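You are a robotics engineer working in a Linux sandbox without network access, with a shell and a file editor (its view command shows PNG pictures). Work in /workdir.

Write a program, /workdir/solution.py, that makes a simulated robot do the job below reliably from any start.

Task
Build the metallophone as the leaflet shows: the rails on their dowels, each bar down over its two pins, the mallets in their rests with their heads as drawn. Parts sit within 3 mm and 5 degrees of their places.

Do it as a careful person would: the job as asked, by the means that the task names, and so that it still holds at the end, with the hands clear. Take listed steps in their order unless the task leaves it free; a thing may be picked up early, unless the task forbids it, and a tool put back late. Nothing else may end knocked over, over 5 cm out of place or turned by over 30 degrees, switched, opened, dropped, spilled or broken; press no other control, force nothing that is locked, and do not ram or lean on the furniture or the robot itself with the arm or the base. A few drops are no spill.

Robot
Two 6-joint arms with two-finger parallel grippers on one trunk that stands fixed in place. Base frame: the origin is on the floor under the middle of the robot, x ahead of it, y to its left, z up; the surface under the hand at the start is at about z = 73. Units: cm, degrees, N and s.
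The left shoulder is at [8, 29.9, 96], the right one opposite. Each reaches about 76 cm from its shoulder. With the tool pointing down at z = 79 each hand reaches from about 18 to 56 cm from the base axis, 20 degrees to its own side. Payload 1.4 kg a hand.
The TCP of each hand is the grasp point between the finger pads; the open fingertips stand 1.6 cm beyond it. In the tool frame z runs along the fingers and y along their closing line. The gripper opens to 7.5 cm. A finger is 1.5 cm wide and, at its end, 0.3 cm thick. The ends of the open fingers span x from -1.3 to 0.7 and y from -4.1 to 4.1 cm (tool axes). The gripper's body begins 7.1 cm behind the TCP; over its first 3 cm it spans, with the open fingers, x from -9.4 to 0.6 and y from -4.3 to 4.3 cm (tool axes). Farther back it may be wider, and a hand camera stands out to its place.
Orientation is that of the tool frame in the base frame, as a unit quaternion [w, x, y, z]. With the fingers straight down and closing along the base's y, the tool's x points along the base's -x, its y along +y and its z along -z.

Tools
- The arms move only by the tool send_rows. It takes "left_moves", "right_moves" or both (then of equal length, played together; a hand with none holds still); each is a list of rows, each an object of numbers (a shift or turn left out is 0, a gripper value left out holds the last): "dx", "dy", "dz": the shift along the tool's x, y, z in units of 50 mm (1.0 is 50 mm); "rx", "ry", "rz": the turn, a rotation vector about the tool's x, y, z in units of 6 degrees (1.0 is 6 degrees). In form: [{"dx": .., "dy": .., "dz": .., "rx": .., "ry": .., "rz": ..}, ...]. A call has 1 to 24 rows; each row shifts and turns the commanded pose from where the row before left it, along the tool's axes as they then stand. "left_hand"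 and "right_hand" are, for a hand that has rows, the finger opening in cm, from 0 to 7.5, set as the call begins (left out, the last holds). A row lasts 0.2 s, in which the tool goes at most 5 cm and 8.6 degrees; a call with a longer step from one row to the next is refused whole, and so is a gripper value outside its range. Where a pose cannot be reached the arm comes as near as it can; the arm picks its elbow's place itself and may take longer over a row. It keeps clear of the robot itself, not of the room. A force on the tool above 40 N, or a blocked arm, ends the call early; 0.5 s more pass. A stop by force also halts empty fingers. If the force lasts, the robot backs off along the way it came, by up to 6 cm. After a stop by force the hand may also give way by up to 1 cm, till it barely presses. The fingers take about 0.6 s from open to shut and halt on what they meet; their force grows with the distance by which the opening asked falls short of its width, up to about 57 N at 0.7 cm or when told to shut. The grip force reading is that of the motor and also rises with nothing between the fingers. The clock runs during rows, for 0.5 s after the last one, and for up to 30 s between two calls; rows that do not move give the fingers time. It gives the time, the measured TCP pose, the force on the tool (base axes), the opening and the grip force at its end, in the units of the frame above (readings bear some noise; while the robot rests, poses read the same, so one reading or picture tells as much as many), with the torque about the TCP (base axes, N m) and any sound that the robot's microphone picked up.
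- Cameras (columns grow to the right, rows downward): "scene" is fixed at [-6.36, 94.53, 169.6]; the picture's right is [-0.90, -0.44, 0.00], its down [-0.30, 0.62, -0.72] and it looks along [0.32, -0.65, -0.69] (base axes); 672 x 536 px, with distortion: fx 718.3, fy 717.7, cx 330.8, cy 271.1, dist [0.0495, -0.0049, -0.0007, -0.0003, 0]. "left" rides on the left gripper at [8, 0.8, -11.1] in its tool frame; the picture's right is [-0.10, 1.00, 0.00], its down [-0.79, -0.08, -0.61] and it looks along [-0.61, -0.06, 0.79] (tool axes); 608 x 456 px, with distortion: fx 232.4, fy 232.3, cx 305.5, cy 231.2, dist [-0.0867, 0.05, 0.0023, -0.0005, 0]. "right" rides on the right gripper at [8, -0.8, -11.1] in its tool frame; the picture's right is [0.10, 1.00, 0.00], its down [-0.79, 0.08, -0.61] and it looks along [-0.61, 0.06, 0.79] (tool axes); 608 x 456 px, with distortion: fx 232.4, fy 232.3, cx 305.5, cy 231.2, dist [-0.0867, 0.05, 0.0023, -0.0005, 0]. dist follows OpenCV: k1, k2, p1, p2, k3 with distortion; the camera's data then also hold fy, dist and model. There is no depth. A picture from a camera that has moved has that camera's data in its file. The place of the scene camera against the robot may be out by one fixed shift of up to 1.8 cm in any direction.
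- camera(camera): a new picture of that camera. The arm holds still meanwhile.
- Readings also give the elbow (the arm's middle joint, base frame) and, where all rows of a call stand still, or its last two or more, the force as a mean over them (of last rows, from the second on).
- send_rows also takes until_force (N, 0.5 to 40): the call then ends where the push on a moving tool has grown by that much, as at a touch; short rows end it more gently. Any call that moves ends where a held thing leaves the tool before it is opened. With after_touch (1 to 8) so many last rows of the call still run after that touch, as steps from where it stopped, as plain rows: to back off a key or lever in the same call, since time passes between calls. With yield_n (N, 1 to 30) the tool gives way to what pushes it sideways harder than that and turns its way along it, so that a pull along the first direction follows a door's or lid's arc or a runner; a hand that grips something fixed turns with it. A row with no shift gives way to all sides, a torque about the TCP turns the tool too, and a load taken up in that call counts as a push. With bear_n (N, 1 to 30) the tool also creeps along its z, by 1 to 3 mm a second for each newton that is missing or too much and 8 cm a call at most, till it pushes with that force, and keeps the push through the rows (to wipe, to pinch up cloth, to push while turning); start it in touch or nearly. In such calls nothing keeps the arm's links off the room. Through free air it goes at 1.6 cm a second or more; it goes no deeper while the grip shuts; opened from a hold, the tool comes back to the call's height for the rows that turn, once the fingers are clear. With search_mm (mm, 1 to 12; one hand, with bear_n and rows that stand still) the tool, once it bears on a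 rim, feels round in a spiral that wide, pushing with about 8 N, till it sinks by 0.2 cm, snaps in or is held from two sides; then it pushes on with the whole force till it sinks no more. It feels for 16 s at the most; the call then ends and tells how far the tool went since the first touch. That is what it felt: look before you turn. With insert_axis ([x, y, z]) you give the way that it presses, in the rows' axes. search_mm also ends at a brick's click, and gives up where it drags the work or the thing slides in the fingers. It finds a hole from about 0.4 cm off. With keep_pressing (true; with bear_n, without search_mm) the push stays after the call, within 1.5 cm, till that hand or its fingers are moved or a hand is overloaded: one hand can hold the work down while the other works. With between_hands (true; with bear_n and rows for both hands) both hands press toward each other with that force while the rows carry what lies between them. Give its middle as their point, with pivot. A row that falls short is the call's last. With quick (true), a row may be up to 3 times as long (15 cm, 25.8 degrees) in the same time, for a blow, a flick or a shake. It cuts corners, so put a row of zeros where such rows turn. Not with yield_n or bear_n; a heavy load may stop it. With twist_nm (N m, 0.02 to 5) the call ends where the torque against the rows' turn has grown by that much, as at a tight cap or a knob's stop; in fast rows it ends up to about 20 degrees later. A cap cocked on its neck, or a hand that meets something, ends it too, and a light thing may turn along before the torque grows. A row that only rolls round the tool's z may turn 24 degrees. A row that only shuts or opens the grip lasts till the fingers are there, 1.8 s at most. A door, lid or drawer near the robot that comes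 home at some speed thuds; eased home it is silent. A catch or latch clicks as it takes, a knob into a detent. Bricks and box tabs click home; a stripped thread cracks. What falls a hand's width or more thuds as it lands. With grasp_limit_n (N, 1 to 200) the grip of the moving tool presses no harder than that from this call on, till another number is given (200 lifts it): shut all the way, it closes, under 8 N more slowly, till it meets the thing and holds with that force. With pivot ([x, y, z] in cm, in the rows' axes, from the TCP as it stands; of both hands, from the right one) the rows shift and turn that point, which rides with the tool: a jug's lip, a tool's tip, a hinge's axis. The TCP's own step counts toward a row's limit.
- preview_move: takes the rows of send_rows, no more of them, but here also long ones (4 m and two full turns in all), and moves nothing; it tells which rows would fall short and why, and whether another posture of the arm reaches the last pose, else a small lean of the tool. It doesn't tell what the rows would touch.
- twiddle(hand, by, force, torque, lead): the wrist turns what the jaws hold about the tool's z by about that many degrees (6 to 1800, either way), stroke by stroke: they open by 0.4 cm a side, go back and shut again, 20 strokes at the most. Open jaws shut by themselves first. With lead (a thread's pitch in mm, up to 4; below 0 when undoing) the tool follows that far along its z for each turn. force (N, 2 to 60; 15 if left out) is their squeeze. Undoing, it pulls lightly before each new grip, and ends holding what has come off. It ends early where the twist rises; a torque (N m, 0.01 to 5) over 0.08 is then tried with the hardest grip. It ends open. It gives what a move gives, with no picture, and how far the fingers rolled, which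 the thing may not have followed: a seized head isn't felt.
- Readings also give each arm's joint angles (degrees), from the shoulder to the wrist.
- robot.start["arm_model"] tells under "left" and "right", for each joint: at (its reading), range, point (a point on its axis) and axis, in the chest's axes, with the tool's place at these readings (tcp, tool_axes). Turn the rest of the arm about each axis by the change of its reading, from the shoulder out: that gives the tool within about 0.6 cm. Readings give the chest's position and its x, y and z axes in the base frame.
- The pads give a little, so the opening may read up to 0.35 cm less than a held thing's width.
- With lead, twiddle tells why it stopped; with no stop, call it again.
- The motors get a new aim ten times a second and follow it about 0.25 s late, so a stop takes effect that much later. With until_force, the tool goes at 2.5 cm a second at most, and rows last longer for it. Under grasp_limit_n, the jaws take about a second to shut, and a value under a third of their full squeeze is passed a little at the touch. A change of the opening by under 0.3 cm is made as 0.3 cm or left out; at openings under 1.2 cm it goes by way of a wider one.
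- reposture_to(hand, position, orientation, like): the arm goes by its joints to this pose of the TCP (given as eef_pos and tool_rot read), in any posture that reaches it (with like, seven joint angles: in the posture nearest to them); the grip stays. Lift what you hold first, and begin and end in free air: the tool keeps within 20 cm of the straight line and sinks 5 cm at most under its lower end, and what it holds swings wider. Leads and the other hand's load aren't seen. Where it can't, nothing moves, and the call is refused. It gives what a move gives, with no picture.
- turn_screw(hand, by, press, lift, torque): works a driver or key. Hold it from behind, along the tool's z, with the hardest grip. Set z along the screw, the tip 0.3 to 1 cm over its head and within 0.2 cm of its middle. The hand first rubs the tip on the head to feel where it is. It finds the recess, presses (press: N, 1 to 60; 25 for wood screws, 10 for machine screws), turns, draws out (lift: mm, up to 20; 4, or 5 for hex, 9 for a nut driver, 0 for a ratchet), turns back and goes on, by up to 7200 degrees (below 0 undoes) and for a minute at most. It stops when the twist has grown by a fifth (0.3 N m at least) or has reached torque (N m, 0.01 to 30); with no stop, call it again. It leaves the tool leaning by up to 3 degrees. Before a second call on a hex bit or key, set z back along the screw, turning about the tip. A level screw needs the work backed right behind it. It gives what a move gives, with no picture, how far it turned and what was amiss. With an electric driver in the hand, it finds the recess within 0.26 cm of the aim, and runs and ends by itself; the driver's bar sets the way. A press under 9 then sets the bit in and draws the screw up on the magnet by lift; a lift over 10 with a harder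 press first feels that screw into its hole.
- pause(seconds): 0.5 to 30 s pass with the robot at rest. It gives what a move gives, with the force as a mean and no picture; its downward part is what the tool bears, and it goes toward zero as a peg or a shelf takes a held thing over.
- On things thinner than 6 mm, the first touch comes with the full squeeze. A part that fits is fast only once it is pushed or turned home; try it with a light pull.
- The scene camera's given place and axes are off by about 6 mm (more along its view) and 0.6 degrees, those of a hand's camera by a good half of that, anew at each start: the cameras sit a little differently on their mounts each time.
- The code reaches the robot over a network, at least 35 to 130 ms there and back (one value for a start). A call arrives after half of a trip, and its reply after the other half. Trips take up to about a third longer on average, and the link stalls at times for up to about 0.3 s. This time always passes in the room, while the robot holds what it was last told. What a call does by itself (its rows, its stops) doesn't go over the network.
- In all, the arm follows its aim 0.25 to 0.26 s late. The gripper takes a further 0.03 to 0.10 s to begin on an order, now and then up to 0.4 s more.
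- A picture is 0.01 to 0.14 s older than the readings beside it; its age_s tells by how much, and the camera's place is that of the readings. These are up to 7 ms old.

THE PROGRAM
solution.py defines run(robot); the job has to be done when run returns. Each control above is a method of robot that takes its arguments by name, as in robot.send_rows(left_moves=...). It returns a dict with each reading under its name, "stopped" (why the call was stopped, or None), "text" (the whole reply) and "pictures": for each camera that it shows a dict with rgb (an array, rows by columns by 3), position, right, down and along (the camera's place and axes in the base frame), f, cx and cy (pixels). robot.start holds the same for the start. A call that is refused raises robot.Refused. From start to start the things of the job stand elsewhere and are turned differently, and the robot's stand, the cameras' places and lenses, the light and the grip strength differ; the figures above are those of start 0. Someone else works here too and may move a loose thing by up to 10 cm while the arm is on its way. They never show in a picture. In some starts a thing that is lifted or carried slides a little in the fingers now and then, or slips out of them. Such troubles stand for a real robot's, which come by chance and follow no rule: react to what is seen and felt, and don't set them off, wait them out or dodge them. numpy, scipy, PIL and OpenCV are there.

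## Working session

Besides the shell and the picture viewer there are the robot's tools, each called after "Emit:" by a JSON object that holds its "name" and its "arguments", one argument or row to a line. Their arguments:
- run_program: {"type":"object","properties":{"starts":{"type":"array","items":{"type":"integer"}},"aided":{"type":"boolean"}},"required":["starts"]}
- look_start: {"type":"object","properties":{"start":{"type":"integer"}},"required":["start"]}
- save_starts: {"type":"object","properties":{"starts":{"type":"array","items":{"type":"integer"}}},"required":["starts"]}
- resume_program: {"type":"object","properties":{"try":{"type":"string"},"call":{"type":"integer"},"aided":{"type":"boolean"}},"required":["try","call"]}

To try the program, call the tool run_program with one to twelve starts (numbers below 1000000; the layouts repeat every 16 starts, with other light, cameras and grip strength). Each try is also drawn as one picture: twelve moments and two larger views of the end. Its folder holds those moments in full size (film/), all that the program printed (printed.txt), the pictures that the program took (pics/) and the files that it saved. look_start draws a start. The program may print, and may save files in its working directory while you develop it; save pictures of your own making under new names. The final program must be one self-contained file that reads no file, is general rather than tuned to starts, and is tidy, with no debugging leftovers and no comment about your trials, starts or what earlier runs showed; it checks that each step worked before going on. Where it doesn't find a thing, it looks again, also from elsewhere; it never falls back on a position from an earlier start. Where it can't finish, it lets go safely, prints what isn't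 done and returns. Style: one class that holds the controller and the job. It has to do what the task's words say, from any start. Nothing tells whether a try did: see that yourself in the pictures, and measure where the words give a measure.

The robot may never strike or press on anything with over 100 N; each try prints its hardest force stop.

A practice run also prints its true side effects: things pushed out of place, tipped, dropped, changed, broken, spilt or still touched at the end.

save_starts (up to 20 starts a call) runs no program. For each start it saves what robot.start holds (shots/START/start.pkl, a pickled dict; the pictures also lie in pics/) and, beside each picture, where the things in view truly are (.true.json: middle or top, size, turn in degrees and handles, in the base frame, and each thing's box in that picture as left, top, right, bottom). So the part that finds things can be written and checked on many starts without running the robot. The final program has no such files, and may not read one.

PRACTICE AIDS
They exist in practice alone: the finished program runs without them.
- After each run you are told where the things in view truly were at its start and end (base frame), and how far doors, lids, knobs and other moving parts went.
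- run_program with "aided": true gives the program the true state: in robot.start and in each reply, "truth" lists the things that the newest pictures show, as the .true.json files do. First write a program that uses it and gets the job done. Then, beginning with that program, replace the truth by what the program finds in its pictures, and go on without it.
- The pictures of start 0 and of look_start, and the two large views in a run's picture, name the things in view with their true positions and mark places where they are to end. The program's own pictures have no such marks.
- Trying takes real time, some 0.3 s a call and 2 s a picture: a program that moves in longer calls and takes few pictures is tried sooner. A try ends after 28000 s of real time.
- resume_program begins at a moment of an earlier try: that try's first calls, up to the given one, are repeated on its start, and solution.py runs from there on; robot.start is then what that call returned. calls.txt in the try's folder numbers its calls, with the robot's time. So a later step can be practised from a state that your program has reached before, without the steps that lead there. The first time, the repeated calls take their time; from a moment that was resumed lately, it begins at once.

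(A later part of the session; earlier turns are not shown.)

View /workdir/v/a.png

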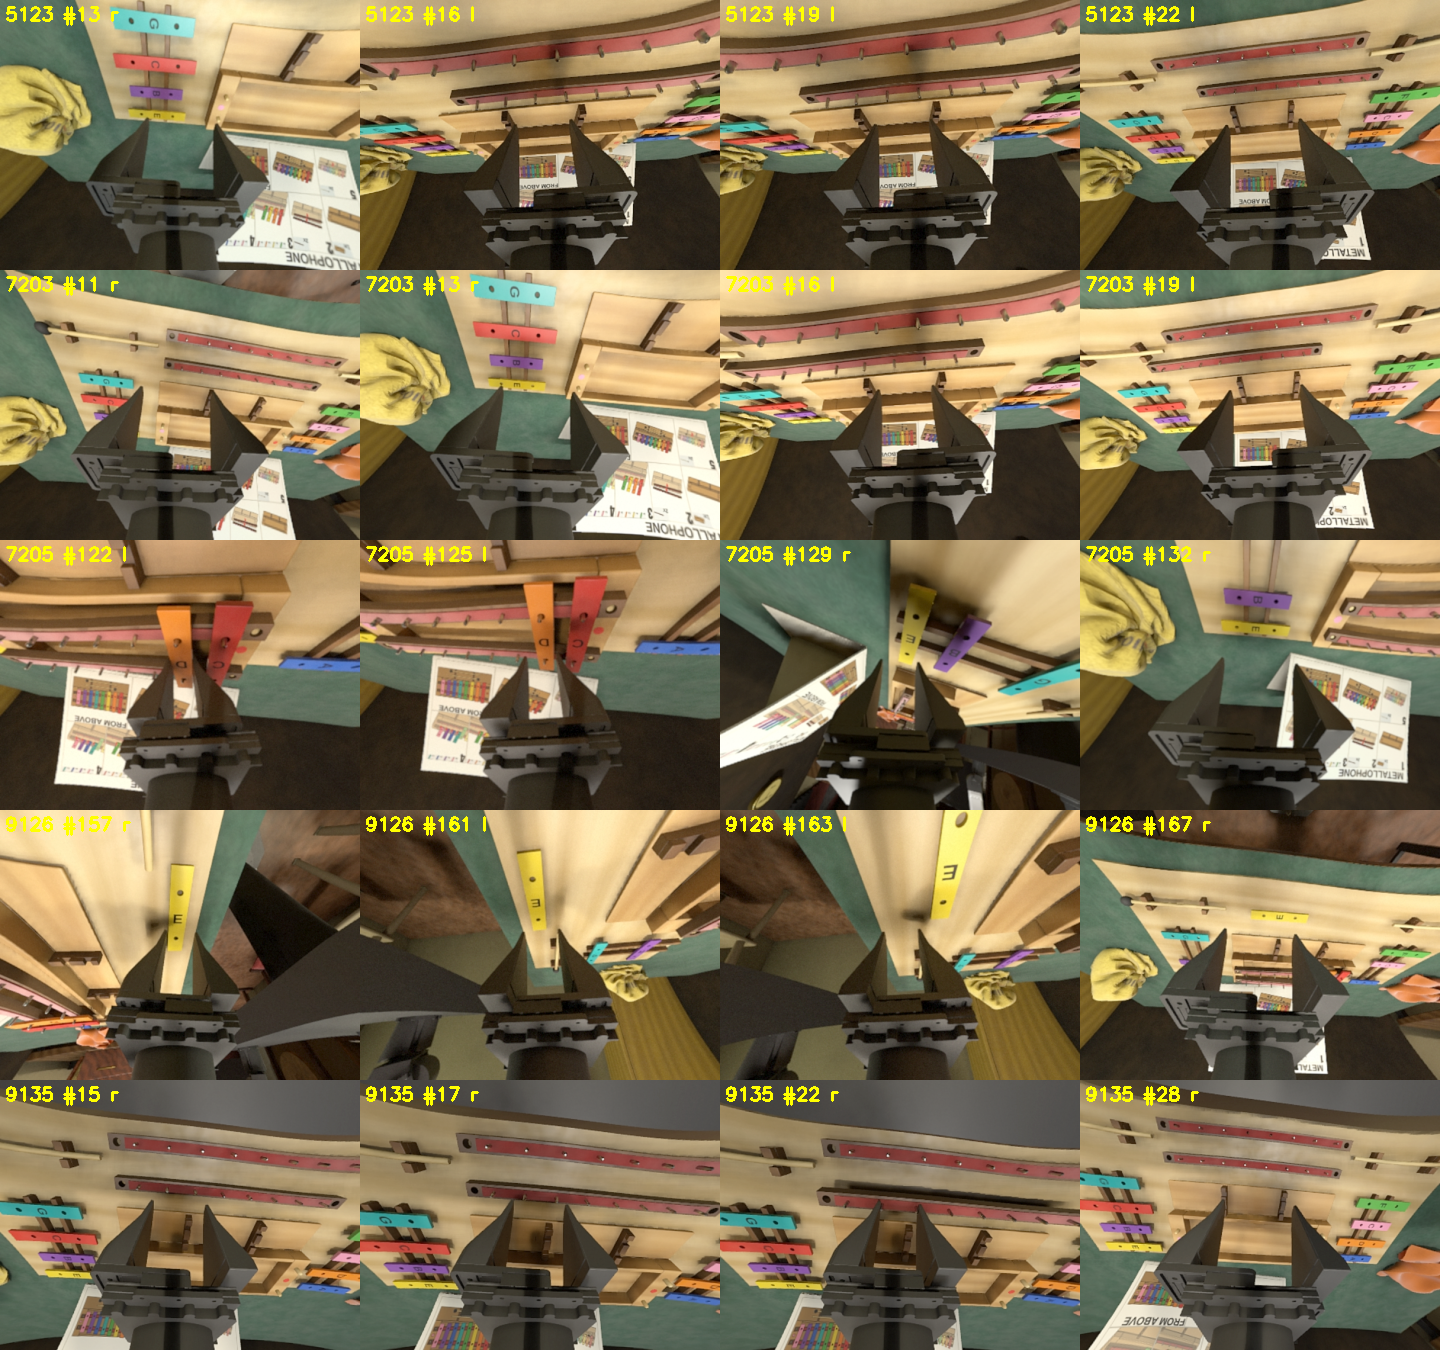

